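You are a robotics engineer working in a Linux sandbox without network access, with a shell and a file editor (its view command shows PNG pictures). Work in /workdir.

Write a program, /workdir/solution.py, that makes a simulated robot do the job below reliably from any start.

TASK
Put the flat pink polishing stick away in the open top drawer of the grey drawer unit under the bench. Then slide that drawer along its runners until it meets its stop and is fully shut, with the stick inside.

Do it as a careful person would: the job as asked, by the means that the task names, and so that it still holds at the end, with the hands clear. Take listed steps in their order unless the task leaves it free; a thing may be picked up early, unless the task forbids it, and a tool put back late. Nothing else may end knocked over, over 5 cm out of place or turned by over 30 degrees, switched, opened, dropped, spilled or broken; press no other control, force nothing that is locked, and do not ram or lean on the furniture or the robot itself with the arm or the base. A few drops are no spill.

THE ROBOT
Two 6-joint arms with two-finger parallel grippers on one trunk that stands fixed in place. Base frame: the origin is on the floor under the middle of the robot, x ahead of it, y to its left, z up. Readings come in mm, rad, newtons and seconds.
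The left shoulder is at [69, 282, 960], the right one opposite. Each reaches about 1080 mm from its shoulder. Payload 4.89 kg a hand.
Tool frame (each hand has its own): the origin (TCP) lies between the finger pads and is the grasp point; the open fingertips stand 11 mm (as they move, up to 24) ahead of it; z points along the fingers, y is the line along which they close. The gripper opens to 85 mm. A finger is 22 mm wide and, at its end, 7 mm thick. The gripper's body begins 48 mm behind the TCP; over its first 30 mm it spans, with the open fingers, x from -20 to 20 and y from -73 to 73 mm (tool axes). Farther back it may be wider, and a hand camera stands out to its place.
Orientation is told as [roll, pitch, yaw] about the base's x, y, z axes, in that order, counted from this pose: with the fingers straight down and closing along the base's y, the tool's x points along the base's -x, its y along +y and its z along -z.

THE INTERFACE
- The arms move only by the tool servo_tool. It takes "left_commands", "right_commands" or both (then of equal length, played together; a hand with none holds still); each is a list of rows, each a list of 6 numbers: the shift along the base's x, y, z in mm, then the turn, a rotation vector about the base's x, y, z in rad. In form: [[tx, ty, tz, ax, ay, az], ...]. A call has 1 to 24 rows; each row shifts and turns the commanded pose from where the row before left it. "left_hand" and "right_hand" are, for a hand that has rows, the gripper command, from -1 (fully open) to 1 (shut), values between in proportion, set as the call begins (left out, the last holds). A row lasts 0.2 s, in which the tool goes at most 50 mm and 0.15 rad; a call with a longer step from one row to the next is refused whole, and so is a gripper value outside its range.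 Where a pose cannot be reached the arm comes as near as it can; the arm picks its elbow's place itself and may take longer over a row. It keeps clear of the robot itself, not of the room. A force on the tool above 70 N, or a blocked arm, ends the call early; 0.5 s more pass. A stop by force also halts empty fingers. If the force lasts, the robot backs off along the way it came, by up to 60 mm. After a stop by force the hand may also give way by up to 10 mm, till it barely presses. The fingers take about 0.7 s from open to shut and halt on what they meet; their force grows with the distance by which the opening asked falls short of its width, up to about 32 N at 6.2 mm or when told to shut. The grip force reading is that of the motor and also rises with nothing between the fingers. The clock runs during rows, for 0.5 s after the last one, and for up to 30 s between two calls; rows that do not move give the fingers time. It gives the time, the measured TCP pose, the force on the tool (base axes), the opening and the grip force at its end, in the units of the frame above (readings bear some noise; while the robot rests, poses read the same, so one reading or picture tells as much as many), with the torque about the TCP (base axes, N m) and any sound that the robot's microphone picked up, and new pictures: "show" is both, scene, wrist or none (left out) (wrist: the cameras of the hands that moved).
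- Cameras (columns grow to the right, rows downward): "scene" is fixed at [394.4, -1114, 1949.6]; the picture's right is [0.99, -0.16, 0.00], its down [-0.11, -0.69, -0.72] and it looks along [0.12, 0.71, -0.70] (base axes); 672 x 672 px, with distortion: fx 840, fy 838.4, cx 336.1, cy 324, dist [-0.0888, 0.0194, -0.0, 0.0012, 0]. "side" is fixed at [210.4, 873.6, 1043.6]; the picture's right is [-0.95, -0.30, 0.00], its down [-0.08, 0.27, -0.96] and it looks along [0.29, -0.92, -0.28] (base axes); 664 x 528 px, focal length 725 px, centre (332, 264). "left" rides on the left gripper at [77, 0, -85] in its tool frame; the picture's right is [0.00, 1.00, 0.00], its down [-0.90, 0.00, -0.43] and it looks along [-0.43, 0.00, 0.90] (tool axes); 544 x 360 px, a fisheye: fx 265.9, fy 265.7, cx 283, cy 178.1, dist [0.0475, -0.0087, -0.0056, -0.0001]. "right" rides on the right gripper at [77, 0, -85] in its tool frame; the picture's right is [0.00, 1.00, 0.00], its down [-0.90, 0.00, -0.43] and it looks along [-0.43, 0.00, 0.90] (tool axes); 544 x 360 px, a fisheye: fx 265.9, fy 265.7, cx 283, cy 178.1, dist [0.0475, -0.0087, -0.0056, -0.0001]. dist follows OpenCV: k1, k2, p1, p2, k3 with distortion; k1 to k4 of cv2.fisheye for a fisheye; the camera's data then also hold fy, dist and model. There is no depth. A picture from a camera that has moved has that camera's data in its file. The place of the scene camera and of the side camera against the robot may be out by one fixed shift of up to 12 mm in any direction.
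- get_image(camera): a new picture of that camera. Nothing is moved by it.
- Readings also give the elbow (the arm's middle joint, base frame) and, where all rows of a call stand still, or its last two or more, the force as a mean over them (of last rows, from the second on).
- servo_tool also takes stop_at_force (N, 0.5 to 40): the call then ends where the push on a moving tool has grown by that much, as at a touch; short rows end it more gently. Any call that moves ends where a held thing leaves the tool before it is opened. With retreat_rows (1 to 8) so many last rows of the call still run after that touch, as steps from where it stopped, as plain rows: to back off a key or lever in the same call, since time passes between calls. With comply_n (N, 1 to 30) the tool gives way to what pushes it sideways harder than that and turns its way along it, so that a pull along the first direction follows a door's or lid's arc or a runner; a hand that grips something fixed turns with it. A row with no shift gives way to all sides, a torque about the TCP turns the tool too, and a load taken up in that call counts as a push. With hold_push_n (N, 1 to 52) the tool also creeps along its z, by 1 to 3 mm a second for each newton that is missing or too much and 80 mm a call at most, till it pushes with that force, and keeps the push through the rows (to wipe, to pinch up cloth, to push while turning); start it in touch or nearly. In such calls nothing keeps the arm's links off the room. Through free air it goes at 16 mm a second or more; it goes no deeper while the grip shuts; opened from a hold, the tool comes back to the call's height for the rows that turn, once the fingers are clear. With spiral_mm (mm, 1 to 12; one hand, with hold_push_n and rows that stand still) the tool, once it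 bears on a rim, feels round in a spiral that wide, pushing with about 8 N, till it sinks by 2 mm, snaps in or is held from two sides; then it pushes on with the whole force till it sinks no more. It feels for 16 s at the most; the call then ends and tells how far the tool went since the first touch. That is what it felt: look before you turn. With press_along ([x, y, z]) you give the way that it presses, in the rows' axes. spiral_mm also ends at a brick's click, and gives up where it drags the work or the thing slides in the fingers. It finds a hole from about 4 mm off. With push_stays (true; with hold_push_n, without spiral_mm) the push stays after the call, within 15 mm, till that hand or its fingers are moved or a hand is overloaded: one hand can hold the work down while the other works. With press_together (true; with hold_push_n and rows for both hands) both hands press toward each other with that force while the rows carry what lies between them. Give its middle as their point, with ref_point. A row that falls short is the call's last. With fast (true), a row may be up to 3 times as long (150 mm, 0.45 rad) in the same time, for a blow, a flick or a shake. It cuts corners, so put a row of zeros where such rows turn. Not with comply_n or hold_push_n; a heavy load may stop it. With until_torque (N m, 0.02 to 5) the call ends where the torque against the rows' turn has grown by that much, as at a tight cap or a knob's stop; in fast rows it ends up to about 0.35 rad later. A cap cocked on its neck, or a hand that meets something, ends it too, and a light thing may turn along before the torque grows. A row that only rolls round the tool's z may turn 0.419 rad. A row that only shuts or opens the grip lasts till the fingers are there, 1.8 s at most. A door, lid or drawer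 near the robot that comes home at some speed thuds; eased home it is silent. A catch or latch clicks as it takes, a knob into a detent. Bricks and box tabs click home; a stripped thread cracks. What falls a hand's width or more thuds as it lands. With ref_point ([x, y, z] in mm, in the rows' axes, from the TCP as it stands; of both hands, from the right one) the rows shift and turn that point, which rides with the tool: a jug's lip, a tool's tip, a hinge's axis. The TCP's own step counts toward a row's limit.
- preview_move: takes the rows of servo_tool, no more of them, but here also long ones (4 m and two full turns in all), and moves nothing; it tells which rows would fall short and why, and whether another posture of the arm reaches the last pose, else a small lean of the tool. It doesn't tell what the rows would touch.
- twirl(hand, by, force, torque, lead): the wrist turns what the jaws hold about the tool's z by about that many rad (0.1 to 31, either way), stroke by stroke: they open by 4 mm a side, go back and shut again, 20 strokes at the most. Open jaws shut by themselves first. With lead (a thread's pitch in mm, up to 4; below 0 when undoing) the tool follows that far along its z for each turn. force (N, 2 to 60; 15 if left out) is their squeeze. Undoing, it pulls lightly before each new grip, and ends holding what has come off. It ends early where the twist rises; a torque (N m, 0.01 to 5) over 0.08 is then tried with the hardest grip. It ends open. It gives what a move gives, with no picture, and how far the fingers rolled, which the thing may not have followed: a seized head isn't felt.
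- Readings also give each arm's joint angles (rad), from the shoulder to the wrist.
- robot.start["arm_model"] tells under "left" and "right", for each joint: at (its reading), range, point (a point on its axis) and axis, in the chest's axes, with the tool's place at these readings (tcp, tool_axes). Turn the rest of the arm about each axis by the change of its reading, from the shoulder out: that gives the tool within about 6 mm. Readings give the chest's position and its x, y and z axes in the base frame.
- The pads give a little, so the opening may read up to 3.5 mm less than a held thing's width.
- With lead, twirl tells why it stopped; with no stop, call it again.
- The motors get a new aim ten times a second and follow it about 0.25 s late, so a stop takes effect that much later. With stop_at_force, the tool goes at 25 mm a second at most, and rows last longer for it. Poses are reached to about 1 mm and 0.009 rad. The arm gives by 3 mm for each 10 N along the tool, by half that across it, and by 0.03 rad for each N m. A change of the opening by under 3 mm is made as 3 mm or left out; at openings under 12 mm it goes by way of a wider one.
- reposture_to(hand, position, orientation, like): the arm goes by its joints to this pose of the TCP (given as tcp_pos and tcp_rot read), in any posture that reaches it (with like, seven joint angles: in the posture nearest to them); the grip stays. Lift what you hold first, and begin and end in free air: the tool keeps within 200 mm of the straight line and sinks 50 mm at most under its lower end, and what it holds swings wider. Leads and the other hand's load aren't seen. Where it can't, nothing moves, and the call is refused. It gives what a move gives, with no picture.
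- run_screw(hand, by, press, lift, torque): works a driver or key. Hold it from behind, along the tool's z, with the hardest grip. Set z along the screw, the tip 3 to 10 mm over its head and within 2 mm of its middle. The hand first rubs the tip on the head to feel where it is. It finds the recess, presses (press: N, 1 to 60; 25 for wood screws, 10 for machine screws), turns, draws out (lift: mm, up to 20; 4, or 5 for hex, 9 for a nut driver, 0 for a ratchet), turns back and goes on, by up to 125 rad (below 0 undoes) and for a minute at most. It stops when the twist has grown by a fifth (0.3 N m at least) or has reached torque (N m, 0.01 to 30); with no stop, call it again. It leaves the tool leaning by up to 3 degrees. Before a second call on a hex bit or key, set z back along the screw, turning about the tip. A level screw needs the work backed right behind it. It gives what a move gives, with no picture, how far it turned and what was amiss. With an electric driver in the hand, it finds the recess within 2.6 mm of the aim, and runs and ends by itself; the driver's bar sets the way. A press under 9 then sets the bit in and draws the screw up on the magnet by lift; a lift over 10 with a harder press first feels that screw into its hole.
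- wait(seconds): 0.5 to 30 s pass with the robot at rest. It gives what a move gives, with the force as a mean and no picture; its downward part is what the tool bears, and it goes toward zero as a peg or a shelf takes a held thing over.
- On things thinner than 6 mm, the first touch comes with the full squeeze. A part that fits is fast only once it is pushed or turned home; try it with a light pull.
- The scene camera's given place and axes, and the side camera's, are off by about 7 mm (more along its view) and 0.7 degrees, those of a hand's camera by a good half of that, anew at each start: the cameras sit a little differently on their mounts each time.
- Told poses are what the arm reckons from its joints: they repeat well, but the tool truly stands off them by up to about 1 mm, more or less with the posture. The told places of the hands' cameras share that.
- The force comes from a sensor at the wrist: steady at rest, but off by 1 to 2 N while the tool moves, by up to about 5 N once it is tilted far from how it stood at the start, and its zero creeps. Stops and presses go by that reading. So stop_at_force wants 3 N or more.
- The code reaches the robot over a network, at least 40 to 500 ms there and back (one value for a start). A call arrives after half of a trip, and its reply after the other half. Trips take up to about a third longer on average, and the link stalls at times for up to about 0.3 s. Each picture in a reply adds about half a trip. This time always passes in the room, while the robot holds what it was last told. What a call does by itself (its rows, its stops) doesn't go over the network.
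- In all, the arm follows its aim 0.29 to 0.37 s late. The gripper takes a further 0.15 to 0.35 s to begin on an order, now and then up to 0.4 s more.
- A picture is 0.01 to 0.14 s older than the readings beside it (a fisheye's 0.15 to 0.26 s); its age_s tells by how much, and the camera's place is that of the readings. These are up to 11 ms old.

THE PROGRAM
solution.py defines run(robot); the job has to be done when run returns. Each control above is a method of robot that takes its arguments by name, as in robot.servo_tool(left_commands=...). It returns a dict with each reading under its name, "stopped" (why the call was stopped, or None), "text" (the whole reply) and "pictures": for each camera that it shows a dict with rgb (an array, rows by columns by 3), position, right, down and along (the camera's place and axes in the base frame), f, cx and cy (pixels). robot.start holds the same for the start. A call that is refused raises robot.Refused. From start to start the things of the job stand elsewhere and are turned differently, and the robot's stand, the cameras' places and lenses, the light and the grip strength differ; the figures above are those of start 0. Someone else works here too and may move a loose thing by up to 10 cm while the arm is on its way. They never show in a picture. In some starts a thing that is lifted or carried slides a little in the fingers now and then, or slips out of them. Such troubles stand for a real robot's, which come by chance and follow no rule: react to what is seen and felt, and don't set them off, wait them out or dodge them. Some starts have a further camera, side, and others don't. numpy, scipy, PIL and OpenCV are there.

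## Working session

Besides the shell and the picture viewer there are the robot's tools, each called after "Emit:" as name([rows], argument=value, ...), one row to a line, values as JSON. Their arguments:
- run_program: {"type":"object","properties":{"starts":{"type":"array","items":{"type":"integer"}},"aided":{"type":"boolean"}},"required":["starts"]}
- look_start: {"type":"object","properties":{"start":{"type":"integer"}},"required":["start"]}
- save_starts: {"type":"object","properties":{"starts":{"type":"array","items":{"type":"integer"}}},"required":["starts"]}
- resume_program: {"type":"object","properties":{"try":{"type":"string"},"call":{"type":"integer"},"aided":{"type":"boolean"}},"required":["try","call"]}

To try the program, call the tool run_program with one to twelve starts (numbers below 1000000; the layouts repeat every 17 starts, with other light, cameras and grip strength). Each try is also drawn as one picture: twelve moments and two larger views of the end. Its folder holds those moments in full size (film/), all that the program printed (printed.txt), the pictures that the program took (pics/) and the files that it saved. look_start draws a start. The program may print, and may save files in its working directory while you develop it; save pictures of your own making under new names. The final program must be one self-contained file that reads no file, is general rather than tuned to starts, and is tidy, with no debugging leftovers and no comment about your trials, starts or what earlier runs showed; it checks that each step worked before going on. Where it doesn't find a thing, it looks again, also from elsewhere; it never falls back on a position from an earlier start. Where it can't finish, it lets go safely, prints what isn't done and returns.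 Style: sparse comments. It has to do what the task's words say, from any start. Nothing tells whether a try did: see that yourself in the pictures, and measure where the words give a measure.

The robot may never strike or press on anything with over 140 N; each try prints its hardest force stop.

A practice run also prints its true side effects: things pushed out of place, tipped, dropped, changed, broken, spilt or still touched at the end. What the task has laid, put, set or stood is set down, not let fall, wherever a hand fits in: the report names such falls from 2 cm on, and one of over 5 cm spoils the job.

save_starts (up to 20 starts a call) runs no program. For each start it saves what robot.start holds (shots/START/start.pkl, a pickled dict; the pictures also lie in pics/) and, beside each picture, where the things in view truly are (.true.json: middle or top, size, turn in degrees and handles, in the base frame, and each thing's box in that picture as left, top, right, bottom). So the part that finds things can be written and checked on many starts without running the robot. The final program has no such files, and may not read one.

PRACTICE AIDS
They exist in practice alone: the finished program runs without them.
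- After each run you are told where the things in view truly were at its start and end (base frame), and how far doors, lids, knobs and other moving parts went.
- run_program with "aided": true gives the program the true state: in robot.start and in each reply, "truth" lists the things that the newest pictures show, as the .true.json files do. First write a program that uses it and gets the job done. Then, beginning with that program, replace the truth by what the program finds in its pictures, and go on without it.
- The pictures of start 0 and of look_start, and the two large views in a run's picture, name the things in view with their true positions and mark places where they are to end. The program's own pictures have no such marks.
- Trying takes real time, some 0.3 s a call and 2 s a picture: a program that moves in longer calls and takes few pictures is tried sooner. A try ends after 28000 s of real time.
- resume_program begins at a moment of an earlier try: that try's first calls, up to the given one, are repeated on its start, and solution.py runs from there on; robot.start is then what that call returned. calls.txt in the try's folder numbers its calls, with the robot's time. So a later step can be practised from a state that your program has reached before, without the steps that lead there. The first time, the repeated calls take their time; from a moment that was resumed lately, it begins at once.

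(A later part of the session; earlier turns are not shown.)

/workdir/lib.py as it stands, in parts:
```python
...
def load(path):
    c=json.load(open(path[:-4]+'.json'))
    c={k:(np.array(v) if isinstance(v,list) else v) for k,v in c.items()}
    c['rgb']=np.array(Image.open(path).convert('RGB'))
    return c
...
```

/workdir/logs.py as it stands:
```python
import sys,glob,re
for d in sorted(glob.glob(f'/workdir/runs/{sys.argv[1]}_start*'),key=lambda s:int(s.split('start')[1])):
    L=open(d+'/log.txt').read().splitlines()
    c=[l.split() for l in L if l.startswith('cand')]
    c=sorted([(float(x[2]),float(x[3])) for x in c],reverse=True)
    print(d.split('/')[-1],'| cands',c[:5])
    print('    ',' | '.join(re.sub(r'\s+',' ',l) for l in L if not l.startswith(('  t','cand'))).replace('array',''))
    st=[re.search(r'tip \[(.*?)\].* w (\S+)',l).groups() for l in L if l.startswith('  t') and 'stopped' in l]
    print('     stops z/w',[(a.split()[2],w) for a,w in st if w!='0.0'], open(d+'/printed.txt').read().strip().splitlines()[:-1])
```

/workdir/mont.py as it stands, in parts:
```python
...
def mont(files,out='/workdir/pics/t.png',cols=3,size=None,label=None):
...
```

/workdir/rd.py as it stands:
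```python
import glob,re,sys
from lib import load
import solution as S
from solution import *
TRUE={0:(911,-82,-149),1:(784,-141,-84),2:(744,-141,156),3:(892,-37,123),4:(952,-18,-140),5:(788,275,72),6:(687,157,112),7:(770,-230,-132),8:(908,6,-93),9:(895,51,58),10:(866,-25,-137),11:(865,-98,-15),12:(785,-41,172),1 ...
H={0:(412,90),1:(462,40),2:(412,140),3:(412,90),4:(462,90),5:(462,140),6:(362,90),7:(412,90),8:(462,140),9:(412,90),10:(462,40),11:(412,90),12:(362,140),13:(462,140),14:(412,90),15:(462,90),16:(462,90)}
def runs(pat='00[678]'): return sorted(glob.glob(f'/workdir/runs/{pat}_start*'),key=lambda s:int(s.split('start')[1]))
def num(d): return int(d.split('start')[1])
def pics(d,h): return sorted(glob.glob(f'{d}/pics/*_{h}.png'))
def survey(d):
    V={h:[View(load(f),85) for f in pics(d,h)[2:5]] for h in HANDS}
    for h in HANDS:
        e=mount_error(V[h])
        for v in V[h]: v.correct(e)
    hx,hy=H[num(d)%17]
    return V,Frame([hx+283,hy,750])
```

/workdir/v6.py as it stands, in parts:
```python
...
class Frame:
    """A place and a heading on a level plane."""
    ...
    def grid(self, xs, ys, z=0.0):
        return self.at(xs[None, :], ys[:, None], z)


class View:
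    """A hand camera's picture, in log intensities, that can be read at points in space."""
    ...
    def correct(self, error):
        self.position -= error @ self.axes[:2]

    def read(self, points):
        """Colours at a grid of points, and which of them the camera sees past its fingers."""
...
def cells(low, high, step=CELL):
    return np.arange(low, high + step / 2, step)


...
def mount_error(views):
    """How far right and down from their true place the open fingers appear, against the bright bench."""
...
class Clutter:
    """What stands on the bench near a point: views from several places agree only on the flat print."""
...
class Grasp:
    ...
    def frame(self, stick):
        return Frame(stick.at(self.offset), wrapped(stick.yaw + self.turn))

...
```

Emit:
run_program(starts=[0,1,2,4,5,6,7,9,12,16], aided=true)

```text
start 0: the program ran to its end; ended at 224 s after 87 calls; force stops 0; side effects: none; picture: runs/012_start0/film.png
truly, at the start (base frame, mm): polishing stick middle [911.0, -82.0, 756.0], turned -149.0 degrees; top drawer unit drawer inside top [713.0, 90.0, 490.0], turned -90.0 degrees; top drawer unit drawer middle [653.0, 90.0, 503.0], slid to 300.0 (shut 0.0, open 455.0); sample box middle [835.0, 270.0, 784.0], turned -90.0 degrees; press ram middle [980.0, -200.0, 919.0], slid to -0.0 (shut 0.0, open 42.0); kitchen scale tare button middle [974.0, 205.0, 769.0], slid to -0.0 (shut 0.0, open 2.0)
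truly, at the end (base frame, mm): polishing stick middle [940.0, 86.0, 496.0], turned 0.0 degrees; top drawer unit drawer middle [953.0, 90.0, 503.0], slid to -0.0 (shut 0.0, open 455.0); sample box middle [835.0, 270.0, 784.0], turned -90.0 degrees
truly, parts that move: top drawer unit drawer slides from 0 (shut) to 455 (open) mm: 300 at the start, 0 to 300 on the way, -0 at the end; press ram slides from 0 (shut) to 42 (open) mm: -0 at the start, -0 to -0 on the way, -0 at the end; kitchen scale tare button slides from 0 (shut) to 2 (open) mm: -0 at the start, -0 to -0 on the way, -0 at the end; press lever turns from 0 (shut) to 105 (open) degrees: -0 at the start, -0 to -0 on the way, -0 at the end; ink pad lid turns from 0 (shut) to 180 (open) degrees: 180 at the start, 180 to 180 on the way, 180 at the end; middle drawer unit drawer slides from 0 (shut) to 455 (open) mm: 0 at the start, 0 to 0 on the way, 0 at the end
layout 0 ('drop', 4, 0.3)
Looking again: the stick slipped out.
The stick is in the drawer and the drawer is shut.

start 1: the program ran to its end; ended at 613 s after 253 calls; force stops 0; side effects: polishing stick was dropped, not set down; polishing stick was let fall 29 cm into its place; picture: runs/012_start1/film.png
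truly, at the start (base frame, mm): polishing stick middle [784.0, -141.0, 756.0], turned -84.0 degrees; top drawer unit drawer inside top [763.0, 40.0, 490.0], turned -90.0 degrees; top drawer unit drawer middle [703.0, 40.0, 503.0], slid to 300.0 (shut 0.0, open 455.0); press ram middle [1030.0, -250.0, 919.0], slid to -0.0 (shut 0.0, open 42.0); leaf sprig middle [830.0, -587.0, 771.0], turned -100.0 degrees; creased face half middle [853.0, -591.0, 780.0], turned -100.0 degrees; creased face half middle [917.0, -551.0, 780.0], turned 110.0 degrees; unglued toy peach middle [853.0, -591.0, 763.0], turned -100.0 degrees; sample box middle [885.0, 220.0, 784.0], turned -90.0 degrees; unglued toy peach middle [917.0, -551.0, 763.0], turned 110.0 degrees; leaf sprig middle [939.0, -543.0, 771.0], turned 110.0 degrees; shallow steel tray middle [878.0, -612.0, 765.0], turned -95.0 degrees; cardboard liner middle [878.0, -612.0, 753.0], turned -95.0 degrees; press lever middle [1093.0, -297.0, 987.0], turned to -0.0 degrees (shut 0.0, open 105.0); toy peach middle [819.0, -656.0, 771.0], turned -110.0 degrees; creased face half middle [879.0, -663.0, 780.0], turned -30.0 degrees
truly, at the end (base frame, mm): polishing stick middle [639.0, 45.0, 496.0], turned 0.0 degrees; top drawer unit drawer inside top [715.0, 40.0, 490.0], turned -90.0 degrees; top drawer unit drawer middle [654.0, 40.0, 503.0], slid to 348.3 (shut 0.0, open 455.0)
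truly, parts that move: top drawer unit drawer slides from 0 (shut) to 455 (open) mm: 300 at the start, 300 to 348.7 on the way, 348.3 at the end; press ram slides from 0 (shut) to 42 (open) mm: -0 at the start, -0 to -0 on the way, -0 at the end; press lever turns from 0 (shut) to 105 (open) degrees: -0 at the start, -0 to -0 on the way, -0 at the end; kitchen scale tare button slides from 0 (shut) to 2 (open) mm: -0 at the start, -0 to -0 on the way, -0 at the end; ink pad lid turns from 0 (shut) to 180 (open) degrees: 180 at the start, 180 to 180 on the way, 180 at the end; middle drawer unit drawer slides from 0 (shut) to 455 (open) mm: 0 at the start, 0 to 0 on the way, 0 at the end
layout 1 ('drop', 3, 1.0)
Looking again: the stick slipped out.
Looking again: the hand met something on its way.
Looking again: the hand met something on its way.
Looking again: the hand met something on its way.
Looking again: the hand met something on its way.
Looking again: the hand met something on its way.
Not done: shutting the drawer (the hand met something on its way).

start 2: the program ran to its end; ended at 226 s after 86 calls; force stops 0; side effects: none; picture: runs/012_start2/film.png
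truly, at the start (base frame, mm): polishing stick middle [744.0, -141.0, 756.0], turned 156.0 degrees; top drawer unit drawer inside top [713.0, 140.0, 490.0], turned -90.0 degrees; top drawer unit drawer middle [653.0, 140.0, 503.0], slid to 300.0 (shut 0.0, open 455.0); sample box middle [835.0, 320.0, 784.0], turned -90.0 degrees; kitchen scale tare button middle [974.0, 255.0, 769.0], slid to -0.0 (shut 0.0, open 2.0)
truly, at the end (base frame, mm): polishing stick middle [886.0, 132.0, 496.0], turned -180.0 degrees; top drawer unit drawer middle [953.0, 140.0, 503.0], slid to -0.0 (shut 0.0, open 455.0); sample box middle [835.0, 320.0, 784.0], turned -90.0 degrees
truly, parts that move: top drawer unit drawer slides from 0 (shut) to 455 (open) mm: 300 at the start, -0 to 300 on the way, -0 at the end; kitchen scale tare button slides from 0 (shut) to 2 (open) mm: -0 at the start, -0 to -0 on the way, -0 at the end; press ram slides from 0 (shut) to 42 (open) mm: -0 at the start, -0 to -0 on the way, -0 at the end; press lever turns from 0 (shut) to 105 (open) degrees: -0 at the start, -0 to -0 on the way, -0 at the end; ink pad lid turns from 0 (shut) to 180 (open) degrees: 180 at the start, 180 to 180 on the way, 180 at the end; middle drawer unit drawer slides from 0 (shut) to 455 (open) mm: 0 at the start, 0 to 0 on the way, 0 at the end
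layout 2 ('drop', 3, 0.45)
Looking again: the stick slipped out.
The stick is in the drawer and the drawer is shut.

start 4: the program ran to its end; ended at 243 s after 86 calls; force stops 0; side effects: none; picture: runs/012_start4/film.png
truly, at the start (base frame, mm): polishing stick middle [952.0, -18.0, 756.0], turned -140.0 degrees; top drawer unit drawer inside top [763.0, 90.0, 490.0], turned -90.0 degrees; top drawer unit drawer middle [703.0, 90.0, 503.0], slid to 300.0 (shut 0.0, open 455.0); sample box middle [885.0, 270.0, 784.0], turned -90.0 degrees
truly, at the end (base frame, mm): polishing stick middle [954.0, 88.0, 496.0], turned 0.0 degrees; top drawer unit drawer middle [1003.0, 90.0, 503.0], slid to -0.0 (shut 0.0, open 455.0)
truly, parts that move: top drawer unit drawer slides from 0 (shut) to 455 (open) mm: 300 at the start, 0 to 300 on the way, -0 at the end; press ram slides from 0 (shut) to 42 (open) mm: -0 at the start, -0 to -0 on the way, -0 at the end; kitchen scale tare button slides from 0 (shut) to 2 (open) mm: -0 at the start, -0 to -0 on the way, -0 at the end; press lever turns from 0 (shut) to 105 (open) degrees: -0 at the start, -0 to -0 on the way, -0 at the end; ink pad lid turns from 0 (shut) to 180 (open) degrees: 180 at the start, 180 to 180 on the way, 180 at the end; middle drawer unit drawer slides from 0 (shut) to 455 (open) mm: 0 at the start, 0 to 0 on the way, 0 at the end
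layout 4 ('drop', 4, 0.4)
Looking again: the stick slipped out.
The stick is in the drawer and the drawer is shut.

start 5: the program ran to its end; ended at 331 s after 121 calls; force stops 0; side effects: none; picture: runs/012_start5/film.png
truly, at the start (base frame, mm): polishing stick middle [788.0, 275.0, 756.0], turned 72.0 degrees; top drawer unit drawer inside top [763.0, 140.0, 490.0], turned -90.0 degrees; top drawer unit drawer middle [703.0, 140.0, 503.0], slid to 300.0 (shut 0.0, open 455.0); press ram middle [1030.0, -150.0, 919.0], slid to -0.0 (shut 0.0, open 42.0); leaf sprig middle [830.0, -487.0, 771.0], turned -100.0 degrees; creased face half middle [853.0, -491.0, 780.0], turned -100.0 degrees; unglued toy peach middle [853.0, -491.0, 763.0], turned -100.0 degrees; creased face half middle [917.0, -451.0, 780.0], turned 110.0 degrees
truly, at the end (base frame, mm): polishing stick middle [982.0, 131.0, 496.0], turned 0.0 degrees; top drawer unit drawer middle [1003.0, 140.0, 503.0], slid to -0.0 (shut 0.0, open 455.0)
truly, parts that move: top drawer unit drawer slides from 0 (shut) to 455 (open) mm: 300 at the start, 0 to 300 on the way, -0 at the end; press ram slides from 0 (shut) to 42 (open) mm: -0 at the start, -0 to -0 on the way, -0 at the end; kitchen scale tare button slides from 0 (shut) to 2 (open) mm: -0 at the start, -0 to -0 on the way, -0 at the end; press lever turns from 0 (shut) to 105 (open) degrees: -0 at the start, -0 to -0 on the way, -0 at the end; ink pad lid turns from 0 (shut) to 180 (open) degrees: 180 at the start, 180 to 180 on the way, 180 at the end; middle drawer unit drawer slides from 0 (shut) to 455 (open) mm: 0 at the start, 0 to 0 on the way, 0 at the end
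layout 5 ('drop', 3, 0.6)
Looking again: the hand met something on its way.
Looking again: the hand met something on its way.
Looking again: the stick slipped out.
The stick is in the drawer and the drawer is shut.

start 6: the program ran to its end; ended at 243 s after 88 calls; force stops 0; side effects: none; picture: runs/012_start6/film.png
truly, at the start (base frame, mm): polishing stick middle [687.0, 157.0, 756.0], turned 112.0 degrees; top drawer unit drawer inside top [663.0, 90.0, 490.0], turned -90.0 degrees; top drawer unit drawer middle [603.0, 90.0, 503.0], slid to 300.0 (shut 0.0, open 455.0); press ram middle [930.0, -200.0, 919.0], slid to -0.0 (shut 0.0, open 42.0); sample box middle [785.0, 270.0, 784.0], turned -90.0 degrees; press lever middle [993.0, -247.0, 987.0], turned to -0.0 degrees (shut 0.0, open 105.0); leaf sprig middle [730.0, -537.0, 771.0], turned -100.0 degrees; creased face half middle [817.0, -501.0, 780.0], turned 110.0 degrees; creased face half middle [753.0, -541.0, 780.0], turned -100.0 degrees; unglued toy peach middle [817.0, -501.0, 763.0], turned 110.0 degrees; unglued toy peach middle [753.0, -541.0, 763.0], turned -100.0 degrees; leaf sprig middle [839.0, -493.0, 771.0], turned 110.0 degrees
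truly, at the end (base frame, mm): polishing stick middle [864.0, 86.0, 496.0], turned -180.0 degrees; top drawer unit drawer middle [903.0, 90.0, 503.0], slid to -0.0 (shut 0.0, open 455.0); sample box middle [785.0, 270.0, 784.0], turned -90.0 degrees
truly, parts that move: top drawer unit drawer slides from 0 (shut) to 455 (open) mm: 300 at the start, 0 to 300 on the way, -0 at the end; press ram slides from 0 (shut) to 42 (open) mm: -0 at the start, -0 to -0 on the way, -0 at the end; press lever turns from 0 (shut) to 105 (open) degrees: -0 at the start, -0 to -0 on the way, -0 at the end; kitchen scale tare button slides from 0 (shut) to 2 (open) mm: -0 at the start, -0 to -0 on the way, -0 at the end; ink pad lid turns from 0 (shut) to 180 (open) degrees: 180 at the start, 180 to 180 on the way, 180 at the end; middle drawer unit drawer slides from 0 (shut) to 455 (open) mm: 0 at the start, 0 to 0 on the way, 0 at the end
layout 6 ('drop', 3, 1.0)
Looking again: the stick slipped out.
The stick is in the drawer and the drawer is shut.

start 7: the program ran to its end; ended at 226 s after 88 calls; force stops 0; side effects: none; picture: runs/012_start7/film.png
truly, at the start (base frame, mm): polishing stick middle [770.0, -230.0, 756.0], turned -132.0 degrees; top drawer unit drawer inside top [713.0, 90.0, 490.0], turned -90.0 degrees; top drawer unit drawer middle [653.0, 90.0, 503.0], slid to 300.0 (shut 0.0, open 455.0); press ram middle [980.0, -200.0, 919.0], slid to -0.0 (shut 0.0, open 42.0); sample box middle [835.0, 270.0, 784.0], turned -90.0 degrees; press lever middle [1043.0, -247.0, 987.0], turned to -0.0 degrees (shut 0.0, open 105.0); creased face half middle [867.0, -501.0, 780.0], turned 110.0 degrees; leaf sprig middle [780.0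, -537.0, 771.0], turned -100.0 degrees; creased face half middle [803.0, -541.0, 780.0], turned -100.0 degrees; leaf sprig middle [889.0, -493.0, 771.0], turned 110.0 degrees; unglued toy peach middle [867.0, -501.0, 763.0], turned 110.0 degrees; unglued toy peach middle [803.0, -541.0, 763.0], turned -100.0 degrees; kitchen scale tare button middle [974.0, 205.0, 769.0], slid to -0.0 (shut 0.0, open 2.0)
truly, at the end (base frame, mm): polishing stick middle [893.0, 92.0, 496.0], turned 0.0 degrees; top drawer unit drawer middle [953.0, 90.0, 503.0], slid to -0.0 (shut 0.0, open 455.0); sample box middle [835.0, 270.0, 784.0], turned -90.0 degrees
truly, parts that move: top drawer unit drawer slides from 0 (shut) to 455 (open) mm: 300 at the start, -0 to 300 on the way, -0 at the end; press ram slides from 0 (shut) to 42 (open) mm: -0 at the start, -0 to -0 on the way, -0 at the end; press lever turns from 0 (shut) to 105 (open) degrees: -0 at the start, -0 to -0 on the way, -0 at the end; kitchen scale tare button slides from 0 (shut) to 2 (open) mm: -0 at the start, -0 to -0 on the way, -0 at the end; ink pad lid turns from 0 (shut) to 180 (open) degrees: 180 at the start, 180 to 180 on the way, 180 at the end; middle drawer unit drawer slides from 0 (shut) to 455 (open) mm: 0 at the start, 0 to 0 on the way, 0 at the end
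layout 7 ('drop', 3, 0.33)
Looking again: the stick slipped out.
The stick is in the drawer and the drawer is shut.

start 9: the program ran to its end; ended at 242 s after 87 calls; force stops 0; side effects: none; picture: runs/012_start9/film.png
truly, at the start (base frame, mm): polishing stick middle [895.0, 51.0, 756.0], turned 58.0 degrees; top drawer unit drawer inside top [713.0, 90.0, 490.0], turned -90.0 degrees; top drawer unit drawer middle [653.0, 90.0, 503.0], slid to 300.0 (shut 0.0, open 455.0); press ram middle [980.0, -200.0, 919.0], slid to -0.0 (shut 0.0, open 42.0); press lever middle [1043.0, -247.0, 987.0], turned to -0.0 degrees (shut 0.0, open 105.0); sample box middle [835.0, 270.0, 784.0], turned -90.0 degrees; leaf sprig middle [780.0, -537.0, 771.0], turned -100.0 degrees; creased face half middle [803.0, -541.0, 780.0], turned -100.0 degrees; creased face half middle [867.0, -501.0, 780.0], turned 110.0 degrees; unglued toy peach middle [803.0, -541.0, 763.0], turned -100.0 degrees; unglued toy peach middle [867.0, -501.0, 763.0], turned 110.0 degrees; leaf sprig middle [889.0, -493.0, 771.0], turned 110.0 degrees
truly, at the end (base frame, mm): polishing stick middle [904.0, 93.0, 496.0], turned 0.0 degrees; top drawer unit drawer middle [953.0, 90.0, 503.0], slid to -0.0 (shut 0.0, open 455.0); sample box middle [835.0, 270.0, 784.0], turned -90.0 degrees
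truly, parts that move: top drawer unit drawer slides from 0 (shut) to 455 (open) mm: 300 at the start, 0 to 300 on the way, -0 at the end; press ram slides from 0 (shut) to 42 (open) mm: -0 at the start, -0 to -0 on the way, -0 at the end; press lever turns from 0 (shut) to 105 (open) degrees: -0 at the start, -0 to -0 on the way, -0 at the end; kitchen scale tare button slides from 0 (shut) to 2 (open) mm: -0 at the start, -0 to -0 on the way, -0 at the end; ink pad lid turns from 0 (shut) to 180 (open) degrees: 180 at the start, 180 to 180 on the way, 180 at the end; middle drawer unit drawer slides from 0 (shut) to 455 (open) mm: 0 at the start, 0 to 0 on the way, 0 at the end
layout 9 ('drop', 4, 1.0)
Looking again: the stick slipped out.
The stick is in the drawer and the drawer is shut.

start 12: the program ran to its end; ended at 241 s after 85 calls; force stops 0; side effects: none; picture: runs/012_start12/film.png
truly, at the start (base frame, mm): polishing stick middle [785.0, -41.0, 756.0], turned 172.0 degrees; top drawer unit drawer inside top [663.0, 140.0, 490.0], turned -90.0 degrees; top drawer unit drawer middle [603.0, 140.0, 503.0], slid to 300.0 (shut 0.0, open 455.0); sample box middle [785.0, 320.0, 784.0], turned -90.0 degrees; press ram middle [930.0, -150.0, 919.0], slid to -0.0 (shut 0.0, open 42.0); leaf sprig middle [730.0, -487.0, 771.0], turned -100.0 degrees; press lever middle [993.0, -197.0, 987.0], turned to -0.0 degrees (shut 0.0, open 105.0); creased face half middle [753.0, -491.0, 780.0], turned -100.0 degrees; creased face half middle [817.0, -451.0, 780.0], turned 110.0 degrees; unglued toy peach middle [753.0, -491.0, 763.0], turned -100.0 degrees; unglued toy peach middle [817.0, -451.0, 763.0], turned 110.0 degrees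; leaf sprig middle [839.0, -443.0, 771.0], turned 110.0 degrees; shallow steel tray middle [778.0, -512.0, 765.0], turned -95.0 degrees; cardboard liner middle [778.0, -512.0, 753.0], turned -95.0 degrees
truly, at the end (base frame, mm): polishing stick middle [857.0, 137.0, 496.0], turned 180.0 degrees; top drawer unit drawer middle [903.0, 140.0, 503.0], slid to -0.0 (shut 0.0, open 455.0); sample box middle [785.0, 320.0, 784.0], turned -90.0 degrees
truly, parts that move: top drawer unit drawer slides from 0 (shut) to 455 (open) mm: 300 at the start, -0 to 300 on the way, -0 at the end; press ram slides from 0 (shut) to 42 (open) mm: -0 at the start, -0 to -0 on the way, -0 at the end; press lever turns from 0 (shut) to 105 (open) degrees: -0 at the start, -0 to -0 on the way, -0 at the end; kitchen scale tare button slides from 0 (shut) to 2 (open) mm: -0 at the start, -0 to -0 on the way, -0 at the end; ink pad lid turns from 0 (shut) to 180 (open) degrees: 180 at the start, 180 to 180 on the way, 180 at the end; middle drawer unit drawer slides from 0 (shut) to 455 (open) mm: 0 at the start, 0 to 0 on the way, 0 at the end
layout 12 ('drop', 4, 0.8)
Looking again: the stick slipped out.
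The stick is in the drawer and the drawer is shut.

start 16: the program ran to its end; ended at 822 s after 321 calls; force stops 0; side effects: none; picture: runs/012_start16/film.png
truly, at the start (base frame, mm): polishing stick middle [891.0, -168.0, 756.0], turned -85.0 degrees; top drawer unit drawer inside top [763.0, 90.0, 490.0], turned -90.0 degrees; top drawer unit drawer middle [703.0, 90.0, 503.0], slid to 300.0 (shut 0.0, open 455.0); sample box middle [885.0, 270.0, 784.0], turned -90.0 degrees; press ram middle [1030.0, -200.0, 919.0], slid to -0.0 (shut 0.0, open 42.0); leaf sprig middle [830.0, -537.0, 771.0], turned -100.0 degrees; creased face half middle [853.0, -541.0, 780.0], turned -100.0 degrees; creased face half middle [917.0, -501.0, 780.0], turned 110.0 degrees; unglued toy peach middle [853.0, -541.0, 763.0], turned -100.0 degrees; unglued toy peach middle [917.0, -501.0, 763.0], turned 110.0 degrees; leaf sprig middle [939.0, -493.0, 771.0], turned 110.0 degrees; press lever middle [1093.0, -247.0, 987.0], turned to -0.0 degrees (shut 0.0, open 105.0); shallow steel tray middle [878.0, -562.0, 765.0], turned -95.0 degrees; cardboard liner middle [878.0, -562.0, 753.0], turned -95.0 degrees; toy peach middle [819.0, -606.0, 771.0], turned -110.0 degrees; kitchen scale tare button middle [1024.0, 205.0, 769.0], slid to -0.0 (shut 0.0, open 2.0)
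truly, at the end (base frame, mm): polishing stick middle [942.0, -15.0, 496.0], turned 65.0 degrees; top drawer unit drawer middle [1003.0, 90.0, 503.0], slid to -0.0 (shut 0.0, open 455.0)
truly, parts that move: top drawer unit drawer slides from 0 (shut) to 455 (open) mm: 300 at the start, 0 to 300 on the way, -0 at the end; press ram slides from 0 (shut) to 42 (open) mm: -0 at the start, -0 to -0 on the way, -0 at the end; press lever turns from 0 (shut) to 105 (open) degrees: -0 at the start, -0 to -0 on the way, -0 at the end; kitchen scale tare button slides from 0 (shut) to 2 (open) mm: -0 at the start, -0 to -0 on the way, -0 at the end; ink pad lid turns from 0 (shut) to 180 (open) degrees: 180 at the start, 180 to 180 on the way, 180 at the end; middle drawer unit drawer slides from 0 (shut) to 455 (open) mm: 0 at the start, 0 to 0 on the way, 0 at the end
layout 16 ('drop', 4, 0.5)
Looking again: the stick slipped out.
Looking again: the hand met something on its way.
Looking again: the hand met something on its way.
Looking again: the hand met something on its way.
Looking again: the hand met something on its way.
Looking again: the hand met something on its way.
Looking again: the hand met something on its way.
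Looking again: the hand met something on its way.
The stick fell into the drawer and was not laid down again (no attempt at the stick worked).
The stick is in the drawer and the drawer is shut.
```

```bash
cd /workdir && cp v6.py solution.py && python logs.py 012 | grep -v cands | sed 's/drawer \[[0-9][^|]*|//' | cut -c1-900
```

```text
      grasp right [28. 12.] -22.5 4.72 | hover [0.65] | hover [908.8 -84.9 750. ] 210.5 | FAULT drop at [703. 86. 838.] | pink 3024.0 | pink 3340.0 | pink 3208.0 | in drawer [(0.61, ([664., 86., 490.]), 4), (0.59, ([668., 86., 490.]), 4), (0.36, ([658., 88., 490.]), 4)] | grasp left [ 4. 18.] 0.0 1.81 | hover [0.38] | hover [661.1 91.3 490. ] 2.0 | hover [0.38] | hover [665. 91.6 490. ] 2.0 | pink 3084.0 | push 12 3.8 | push 22 3.9
     stops z/w [('753.2', '40.3'), ('495.4', '40.8'), ('497.6', '24.8')] ["layout 0 ('drop', 4, 0.3)", 'Looking again: the stick slipped out.']
      grasp right [-84. 12.] -45.0 5.22 | hover [0.74] | hover [ 784.6 -142.8 750. ] 278.5 | FAULT drop at [602. 44. 838.] | pink 2832.0 | pink 2972.0 | pink 2508.0 | in drawer [(0.67, ([595., -15., 490.]), 340), (0.64, ([595., -15., 490.]), 340), (0.41, ([594., -12., 490.]), 336)] | grasp right [-20. 12.] 30.0 5.08 | hover [0.69] | hover [596.1 -14.8 490. ] 339.0 | pink 2776.0 | pink 2944.0 | pink 2296.0 | in drawer [(0.71, ([586., -10., 490.]), 340), (0.66, ([588., -12., 490.]), 340), (0.32, ([587., -9., 490.]), 336)] | grasp right [-20. 12.] 30.0 6.13 | hover [0.62] | hover [586.9 -11. 490. ] 339.0 | pink 2572.0 | pink 2924.0 | pink 2264.0 | in drawer [(0.73, ([586., -10., 490.]), 340), (0.63, ([586., -10., 490.]), 340), (0.3, ([585., -8., 490.]), 336)] | grasp right [-20. 12.] 30.0 6.13 | hover [0.63] | hover [585.2 -9.8 490. ] 338.5 | pink 2344.0 | pink 2512.0 |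 pink 1892.0 | in dra
     stops z/w [('753.6', '39.9'), ('494.', '39.9'), ('540.8', '24.3'), ('504.3', '24.3'), ('497.1', '24.3'), ('493.9', '39.9'), ('507.9', '24.3'), ('495.9', '24.3'), ('493.8', '40.5'), ('561.1', '24.3'), ('548.8', '24.3'), ('538.7', '24.3'), ('496.', '24.3'), ('494.3', '40.5'), ('547.2', '24.9'), ('496.4', '24.9'), ('494.2', '40.5'), ('548.3', '24.3'), ('545.5', '24.3'), ('496.2', '24.3'), ('494.3', '40.5'), ('501.7', '24.3'), ('496.9', '24.3')] ["layout 1 ('drop', 3, 1.0)", 'Looking again: the stick slipped out.', 'Looking again: the hand met something on its way.', 'Looking again: the hand met something on its way.', 'Looking again: the hand met something on its way.', 'Looking again: the hand met something on its way.', 'Looking again: the hand met something on its way.']
      grasp right [-24. 12.] 30.0 2.87 | hover [0.63] | hover [ 747.9 -144. 750. ] 154.0 | FAULT drop at [668. 131. 838.] | pink 1816.0 | pink 2420.0 | pink 2932.0 | in drawer [(0.72, ([546., 44., 490.]), 216), (0.82, ([547., 45., 490.]), 216), (0.47, ([547., 47., 490.]), 220)] | grasp left [36. 12.] -37.5 3.08 | hover [0.83] | hover [541.3 44.6 490. ] 216.5 | hover [0.87] | hover [541.3 44.5 490. ] 216.5 | pink 3028.0 | push 12 10.7 | push 22 10.7
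     stops z/w [('753.9', '40.0'), ('494.4', '40.0'), ('496.6', '25.6')] ["layout 2 ('drop', 3, 0.45)", 'Looking again: the stick slipped out.']
      grasp right [40. 36.] 7.5 2.88 | hover [0.87] | hover [952.8 -18.8 750. ] 217.5 | FAULT drop at [713. 88. 838.] | pink 1172.0 | pink 2236.0 | pink 2940.0 | in drawer [(0.77, ([634., 75., 490.]), 344), (0.44, ([632., 77., 490.]), 344), (0.67, ([634., 75., 490.]), 344)] | grasp left [-16. 12.] 15.0 1.88 | hover [0.87] | hover [632.7 74.6 490. ] 345.0 | pink 3064.0 | push 12 24.5 | push 22 24.5
     stops z/w [('757.3', '40.0'), ('494.2', '40.0'), ('498.4', '24.8')] ["layout 4 ('drop', 4, 0.4)", 'Looking again: the stick slipped out.']
      grasp left [72. 12.] 15.0 5.08 | hover [0.74] | hover [787.9 274.8 750. ] 71.5 | grasp left [72. 24.] 30.0 6.82 | hover [0.61] | hover [788.6 274.7 750. ] 70.0 | grasp left [72. 12.] 0.0 7.66 | hover [0.73] | hover [789.3 274.3 750. ] 69.5 | FAULT drop at [674. 130. 838.] | pink 776.0 | pink 2208.0 | pink 2844.0 | in drawer [(0.57, ([671., 127., 490.]), 20), (0.84, ([673., 127., 490.]), 20), (0.82, ([670., 130., 490.]), 16)] | grasp left [20. 12.] -7.5 1.76 | hover [0.73] | hover [673.1 129.7 490. ] 18.5 | pink 2848.0 | push 12 25.1 | push 22 25.0
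     stops z/w [('774.', '40.5'), ('774.9', '39.6'), ('753.7', '40.5'), ('494.', '40.0'), ('496.3', '25.2')] ["layout 5 ('drop', 3, 0.6)", 'Looking again: the hand met something on its way.', 'Looking again: the hand met something on its way.', 'Looking again: the stick slipped out.']
      grasp left [-68. 12.] -7.5 2.27 | hover [0.7] | hover [684.1 157. 750. ] 114.0 | hover [0.69] | hover [684.1 157. 750. ] 114.0 | FAULT drop at [522. 86. 838.] | pink 2800.0 | pink 2996.0 | pink 2772.0 | in drawer [(0.89, ([532., 84., 490.]), 200), (0.86, ([531., 86., 490.]), 200), (0.85, ([531., 86., 490.]), 204)] | grasp left [20. 12.] -30.0 2.2 | hover [0.81] | hover [527.3 86.9 490. ] 202.0 | hover [0.78] | hover [528.9 88. 490. ] 202.0 | pink 2892.0 | push 12 1.1 | push 22 1.1
     stops z/w [('753.5', '40.4'), ('493.9', '40.0'), ('496.8', '25.6')] ["layout 6 ('drop', 3, 1.0)", 'Looking again: the stick slipped out.']
      grasp right [44. 12.] 15.0 2.22 | hover [0.91] | hover [ 769.6 -228.5 750. ] 229.5 | hover [0.9] | hover [ 766.6 -231.2 750. ] 229.5 | FAULT drop at [689. 92. 838.] | pink 2848.0 | pink 2996.0 | pink 2988.0 | in drawer [(0.87, ([571., 103., 490.]), 4), (0.77, ([572., 101., 490.]), 8), (0.9, ([571., 103., 490.]), 4)] | grasp left [ 4. 12.] 30.0 2.13 | hover [0.76] | hover [570.6 100.8 490. ] 6.0 | hover [0.72] | hover [570.6 100.3 490. ] 6.0 | pink 2960.0 | push 12 11.1 | push 22 11.1
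     stops z/w [('753.9', '40.4'), ('493.7', '39.6'), ('495.7', '24.4')] ["layout 7 ('drop', 3, 0.33)", 'Looking again: the stick slipped out.']
      grasp right [56. 36.] -7.5 2.88 | hover [0.44] | hover [894.5 54.1 750. ] 59.5 | hover [0.41] | hover [895.4 53.5 750. ] 58.5 | FAULT drop at [570. 93. 838.] | pink 2692.0 | pink 2840.0 | pink 2944.0 | in drawer [(0.88, ([570., 98., 490.]), 356), (0.72, ([570., 98., 490.]), 356), (0.89, ([570., 98., 490.]), 356)] | grasp left [-4. 12.] 30.0 3.04 | hover [0.79] | hover [571.2 95.7 490. ] 355.5 | pink 2916.0 | push 12 4.0 | push 22 3.9
     stops z/w [('758.2', '39.9'), ('494.8', '40.3'), ('500.7', '24.4')] ["layout 9 ('drop', 4, 1.0)", 'Looking again: the stick slipped out.']
      grasp right [-8. 12.] -22.5 3.31 | hover [0.83] | hover [784.8 -43.2 750. ] 174.0 | FAULT drop at [555. 137. 837.] | pink 2860.0 | pink 2252.0 | pink 2752.0 | in drawer [(0.83, ([546., 74., 490.]), 192), (0.57, ([546., 76., 490.]), 188), (0.94, ([546., 74., 490.]), 192)] | grasp left [12. 12.] -15.0 1.71 | hover [0.85] | hover [547.2 75.6 490. ] 191.0 | pink 2888.0 | push 12 7.2 | push 22 7.2
     stops z/w [('753.7', '40.5'), ('494.', '39.6'), ('496.', '25.2')] ["layout 12 ('drop', 4, 0.8)", 'Looking again: the stick slipped out.']
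      grasp right [-88. 12.] -45.0 5.06 | hover [0.74] | hover [ 889.7 -167.9 750. ] 275.0 | hover [0.78] | hover [ 889.7 -167.9 750. ] 275.0 | FAULT drop at [697. 82. 838.] | pink 3184.0 | pink 3576.0 | pink 3312.0 | in drawer [(0.81, ([635., -11., 490.]), 68), (0.82, ([639., -11., 490.]), 68), (0.78, ([635., -11., 490.]), 68)] | grasp right [68. 12.] 0.0 7.11 | hover [0.57] | hover [637.7 -11.3 490. ] 66.0 | pink 2900.0 | pink 3500.0 | pink 3356.0 | in drawer [(0.82, ([635., -16., 490.]), 68), (0.77, ([637., -16., 490.]), 68), (0.72, ([633., -15., 490.]), 68)] | grasp right [68. 12.] 15.0 6.69 | hover [0.4] | hover [636. -17.1 490. ] 66.0 | pink 3196.0 | pink 3488.0 | pink 3352.0 | in drawer [(0.82, ([637., -16., 490.]), 68), (0.81, ([637., -16., 490.]), 68), (0.75, ([635., -16., 490.]), 68)] | grasp right [68. 12.] 7.5 7.1 | hover [0.44] | hover [637.6 -15.7 490. ] 65.5 | pink 3256.0 
     stops z/w [('753.7', '40.2'), ('494.', '40.2'), ('526.6', '25.0'), ('523.3', '25.0'), ('522.8', '25.0'), ('496.2', '25.0'), ('494.3', '40.6'), ('505.9', '25.0'), ('505.7', '25.0'), ('496.2', '25.0'), ('494.1', '40.6'), ('501.1', '25.0'), ('503.4', '25.0'), ('501.6', '25.0'), ('496.4', '25.0'), ('494.4', '40.6'), ('500.1', '25.0'), ('506.2', '25.0'), ('505.8', '25.0'), ('496.2', '25.0'), ('494.', '40.6'), ('501.9', '25.0'), ('504.7', '25.0'), ('502.1', '25.0'), ('496.2', '25.0'), ('494.1', '40.6'), ('500.5', '25.0'), ('502.4', '25.0'), ('501.4', '25.0'), ('496.3', '25.0'), ('494.1', '40.6'), ('503.6', '25.0'), ('503.6', '25.0'), ('501.4', '25.0'), ('496.3', '25.0')] ["layout 16 ('drop', 4, 0.5)", 'Looking again: the stick slipped out.', 'Looking again: the hand met something on its way.', 'Looking again: the hand met something on its way.', 'Looking again: the hand met something on i
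```

```bash
cd /workdir && for s in 1 16; do echo == $s; awk '/^grasp/{n++} n>=2' runs/012_start$s/log.txt | grep -v "^pink\|^in drawer" | cut -c1-125 | sed -n '4,22p'; done; tail -12 runs/012_start1/log.txt | cut -c1-130; ls runs/012_start1/film runs/012_start16/film
```

```text
== 1
  t103.3 right tip [535.7 -12.  793. ] rot [  0. -12. -20.] F [1.1, -0.3, 0.8] w 39.9 6 None
  t108.8 right tip [536.  -12.5 672.8] rot [  0. -12. -20.] F [0.5, -0.6, 0.7] w 39.9 6 None
  t110.4 right tip [536.1 -12.2 653. ] rot [  0. -12. -20.] F [0.6, -0.7, 1.1] w 39.9 6 None
  t114.7 right tip [586.1 -12.3 582.9] rot [  0. -12. -20.] F [0.0, 0.0, 0.5] w 39.9 6 None
hover [0.69]
hover [596.1 -14.8 490. ] 339.0
  t119.0 right tip [615.6 -21.9 535.4] rot [ -0. -12. -21.] F [0.3, -0.7, 0.4] w 39.9 5 None
  t121.9 right tip [621.5 -24.1 506.1] rot [  0. -12. -21.] F [0.3, -0.5, 0.3] w 39.9 4 None
  t124.7 right tip [623.9 -24.9 494. ] rot [  0. -12. -21.] F [0.8, -0.5, 1.0] w 39.9 4 stopped in row 11 (right hand): the f
  t125.6 right tip [623.9 -24.9 495.9] rot [  0. -12. -21.] F [1.0, -0.8, 0.3] w 39.9 None None
  t127.1 right tip [623.9 -24.9 496.9] rot [  0. -12. -21.] F [0.7, -0.5, 0.4] w 24.3 grip None
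  t130.0 right tip [615.2 -22.5 540.8] rot [  0. -12. -21.] F [0.9, -0.7, 0.8] w 24.3 6 stopped in row 12 (right hand): the f
  t132.5 right tip [615.2 -22.1 508.6] rot [  0. -12. -21.] F [0.5, -0.5, 0.6] w 24.3 4 None
  t134.2 right tip [615.2 -22.  504.3] rot [  0. -12. -21.] F [0.7, -0.8, 0.4] w 24.3 4 stopped in row 6 (right hand): the fo
  t136.8 right tip [615.3 -22.  497.1] rot [  0. -12. -21.] F [0.8, -0.9, 2.5] w 24.3 12 stopped in row 10 (right hand): the 
  t138.1 right tip [615.2 -22.1 497.1] rot [ -0. -12. -21.] F [0.7, -0.6, 1.0] w 48.0 grip None
  t139.6 right tip [614.6 -22.4 526.9] rot [  0. -12. -21.] F [0.2, -0.7, 0.6] w 48.0 None None
  t140.5 right tip [614.9 -21.6 535.1] rot [  0. -12. -21.] F [0.5, -0.7, 0.3] w 48.0 None None
  t142.0 right tip [587.4 -12.9 583.6] rot [ -0. -12. -20.] F [0.4, -0.8, 0.1] w 48.0 None None
== 16
  t120.5 right tip [582.4 -29.2 793.3] rot [  0. -12.  68.] F [1.2, -0.2, -1.3] w 40.2 6 None
  t126.2 right tip [582.5 -29.4 672.8] rot [  0. -12.  68.] F [1.0, 0.3, -1.1] w 40.2 6 None
  t128.0 right tip [582.1 -29.5 653.2] rot [  0. -12.  68.] F [1.0, -0.3, -0.4] w 40.2 6 None
  t132.6 right tip [630.9 -29.1 582.5] rot [  0. -12.  68.] F [0.0, 0.0, -0.6] w 40.2 6 None
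hover [0.57]
hover [637.7 -11.3 490. ] 66.0
  t137.1 right tip [633.8 -20.7 536.3] rot [ -0. -12.  66.] F [0.7, -0.6, -0.2] w 40.2 5 None
  t140.3 right tip [636.4 -13.8 506.6] rot [  0. -12.  66.] F [0.9, -0.5, -1.2] w 40.2 4 None
  t143.4 right tip [637.3 -12.  494. ] rot [  0. -12.  66.] F [0.8, 0.1, 0.7] w 40.2 4 stopped in row 12 (right hand): the fo
  t144.6 right tip [636.6 -11.5 496.2] rot [  0. -12.  66.] F [0.8, -0.7, -0.9] w 40.2 None None
  t146.4 right tip [636.7 -11.5 496.4] rot [  0. -12.  66.] F [1.3, -0.3, 0.1] w 25.0 grip None
  t148.9 right tip [634.6 -16.2 526.6] rot [  0. -12.  66.] F [0.8, 2.3, 0.5] w 25.0 6 stopped in row 9 (right hand): the for
  t150.4 right tip [634.1 -16.1 523.3] rot [  0. -12.  66.] F [1.2, 1.0, -1.8] w 25.0 4 stopped in row 3 (right hand): the fo
  t152.0 right tip [634.4 -16.1 522.8] rot [  0. -12.  66.] F [1.5, 1.0, -1.5] w 25.0 4 stopped in row 4 (right hand): the fo
  t157.4 right tip [634.8 -16.1 496.2] rot [  0. -12.  66.] F [1.9, 2.4, -0.1] w 25.0 12 stopped in row 23 (right hand): the 
  t159.2 right tip [634.6 -17.4 496.3] rot [  0. -12.  66.] F [1.1, 0.2, -0.2] w 47.6 grip None
  t161.0 right tip [634.4 -17.6 526. ] rot [  0. -12.  66.] F [1.6, -0.1, -0.9] w 47.6 None None
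  t162.1 right tip [633.8 -20.4 536.3] rot [ -1. -12.  66.] F [1.3, 0.5, -0.5] w 47.6 None None
  t163.9 right tip [630.9 -29.6 582.5] rot [  0. -12.  68.] F [0.1, -0.2, -1.7] w 47.6 None None
  t583.9 left tip [645.5  45.6 600.4] rot [  0. -12.  -0.] F [0.9, 0.0, 1.0] w 48.0 None None
pink 2888.0
  t586.8 left tip [602.1  44.9 647. ] rot [ -0. -12.   1.] F [0.8, 1.1, 0.5] w 48.0 None None
  t590.0 left tip [601.1  45.1 837.8] rot [ -0. -12.   0.] F [0.6, 0.2, 0.5] w 48.0 None None
  t593.4 left tip [600.8  45.2 900.1] rot [ -0. -12.   0.] F [0.8, 0.5, 0.9] w 48.0 10 None
  t596.6 left tip [519.5 470.2 998.6] rot [ 0. -0.  0.] F [0.0, 0.8, 0.8] w 48.0 None None
  t598.5 right tip [ 519.9 -469.8  999.7] rot [-0.  0.  0.] F [0.0, -0.6, 1.0] w 0.0 grip None
  t602.6 right tip [451.8  46.  898.9] rot [  0. -10.   0.] F [0.5, -0.5, 1.1] w 0.0 None None
  t605.3 right tip [450.7  44.3 607.1] rot [  0. -10.  -0.] F [0.4, -0.4, 0.7] w 0.0 None None
  t607.5 right tip [451.2  44.9 577.2] rot [  0. -10.  -0.] F [-0.1, -0.7, 2.1] w 0.0 6 stopped in row 8 (right hand): the force o
  t608.6 right tip [450.7  44.2 606.8] rot [  0. -10.  -0.] F [0.2, -0.3, 0.6] w 0.0 None None
  t613.3 right tip [452.5  45.7 898.9] rot [  0. -10.   0.] F [0.5, -0.4, 0.7] w 0.0 None None
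runs/012_start1/film:
00_0s.png
01_33s.png
02_55s.png
03_93s.png
04_115s.png
05_148s.png
06_186s.png
07_234s.png
08_297s.png
09_410s.png
10_512s.png
11_613s.png

runs/012_start16/film:
00_0s.png
01_35s.png
02_71s.png
03_98s.png
04_137s.png
05_197s.png
06_249s.png
07_350s.png
08_434s.png
09_542s.png
10_748s.png
11_822s.png
```

View /workdir/runs/012_start1/film.png

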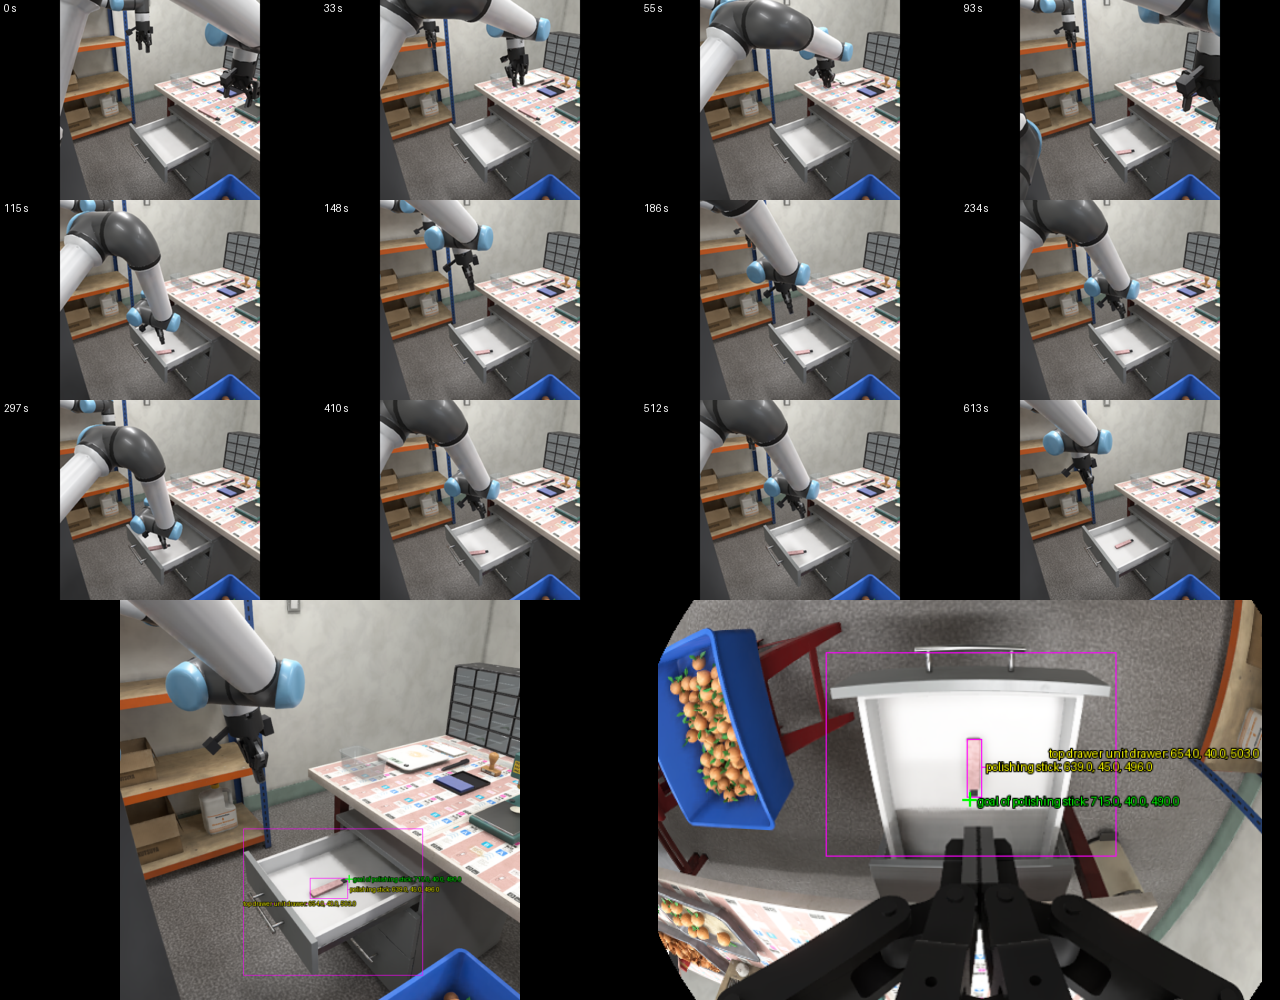

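```bash
cd /workdir && cat > t10.py <<'EOF'
from rd import *; from mont import mont
import sys
ims=[];lab=[]
for d,h in (('runs/012_start1','right'),('runs/007_start1','right'),('runs/012_start5','left'),('runs/010_start141','left'),('runs/012_start12','right')):
    n=num(d); t=TRUE[n%17]; hx,hy=H[n%17]; B=Frame([hx+283,hy,750]); st=Frame([t[0],t[1],750],np.radians(t[2]))
    for k in (None,1,0,-1):
        V=[View(load(f),85) for f in pics(d,h)[2:5]]; e=mount_error(V)
        for v in V: v.correct(e*[1,1 if k is None else k])
        r=Clutter(V,st.origin,B); sp=cells(-190,190)
        if k is None:
            col,seen=V[1].read(r.frame.grid(sp,sp)); im=(np.clip(np.exp(col)-12,0,255)*seen[...,None]).astype(np.uint8)
        else: im=np.dstack([r.taken*255]*3).astype(np.uint8)
        ims.append(cv2.resize(im,None,fx=1.3,fy=1.3)); lab.append(f"{d[5:]} k{k} {e.round(1)}")
mont(ims,cols=4,label=lab)
EOF
python t10.py; grep cand runs/012_start1/log.txt | head; grep cand runs/012_start5/log.txt | head -8;  grep cand runs/012_start12/log.txt | head -8; grep "^grasp" runs/011_start*/log.txt
```

```text
cand left 0.32 0.17 [977.  25. 750.] 0
cand left 0.13 0.39 [977.  -3. 750.] 0
cand left 0.28 0.0 [837. -71. 750.] 180
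cand left 0.12 1.0 [791.  29. 750.] 180
cand right 0.82 1.0 [ 782. -140.  750.] 276
cand right 0.15 0.32 [ 871. -249.  750.] 0
cand right 0.13 0.21 [ 791. -247.  750.] 180
cand right 0.92 1.0 [ 782. -140.  750.] 276
cand right 0.3 0.4 [ 869. -247.  750.] 0
cand right 0.2 0.26 [ 803. -247.  750.] 180
cand left 0.5 1.0 [787. 270. 750.] 72
cand left 0.3 0.02 [973. 118. 750.] 0
cand left 0.72 1.0 [789. 271. 750.] 72
cand left 0.2 0.0 [799.  24. 750.] 180
cand left 0.13 0.09 [971. 122. 750.] 0
cand left 0.34 1.0 [787. 272. 750.] 72
cand right 0.27 0.23 [ 865. -152.  750.] 0
cand right 0.16 0.22 [ 789. -150.  750.] 180
cand left 0.24 0.17 [878. 121. 750.] 0
cand left 0.15 0.11 [696. 413. 750.] 180
cand left 0.28 0.0 [700.  25. 750.] 180
cand left 0.14 0.2 [702. 417. 750.] 180
cand right 0.66 1.0 [784. -45. 750.] 172
cand right 0.23 0.29 [ 768. -149.  750.] 0
cand right 0.16 0.15 [ 694. -149.  750.] 180
cand right 0.48 1.0 [786. -41. 750.] 172
runs/011_start0/log.txt:grasp right [28. 12.] -22.5 4.65
runs/011_start0/log.txt:grasp right [24. 24.] -15.0 4.11
runs/011_start1/log.txt:grasp right [-84.  12.] -45.0 5.09
runs/011_start1/log.txt:grasp right [96. 12.] 22.5 5.57
runs/011_start10/log.txt:grasp right [44. 18.] 0.0 3.19
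runs/011_start12/log.txt:grasp right [-8. 18.] 30.0 3.32
runs/011_start13/log.txt:grasp left [-76.  12.] 0.0 5.57
runs/011_start13/log.txt:grasp left [-76.  12.] 30.0 3.96
runs/011_start14/log.txt:grasp right [20. 12.] -22.5 2.46
runs/011_start14/log.txt:grasp right [20. 12.] 15.0 2.39
runs/011_start15/log.txt:grasp right [80. 12.] 22.5 3.71
runs/011_start15/log.txt:grasp right [80. 18.] -7.5 2.49
runs/011_start16/log.txt:grasp right [-88.  12.] -45.0 5.11
runs/011_start16/log.txt:grasp right [-88.  12.] -45.0 6.07
runs/011_start2/log.txt:grasp right [-24.  12.] 30.0 2.87
runs/011_start2/log.txt:grasp left [16. 12.] 7.5 2.62
runs/011_start5/log.txt:grasp left [72. 12.] 7.5 5.18
runs/011_start5/log.txt:grasp left [72. 36.] 30.0 6.87
runs/011_start5/log.txt:grasp left [32. 12.] -22.5 2.82
runs/011_start6/log.txt:grasp left [-68.  12.] -7.5 2.38
runs/011_start7/log.txt:grasp right [44. 12.] 15.0 2.23
```

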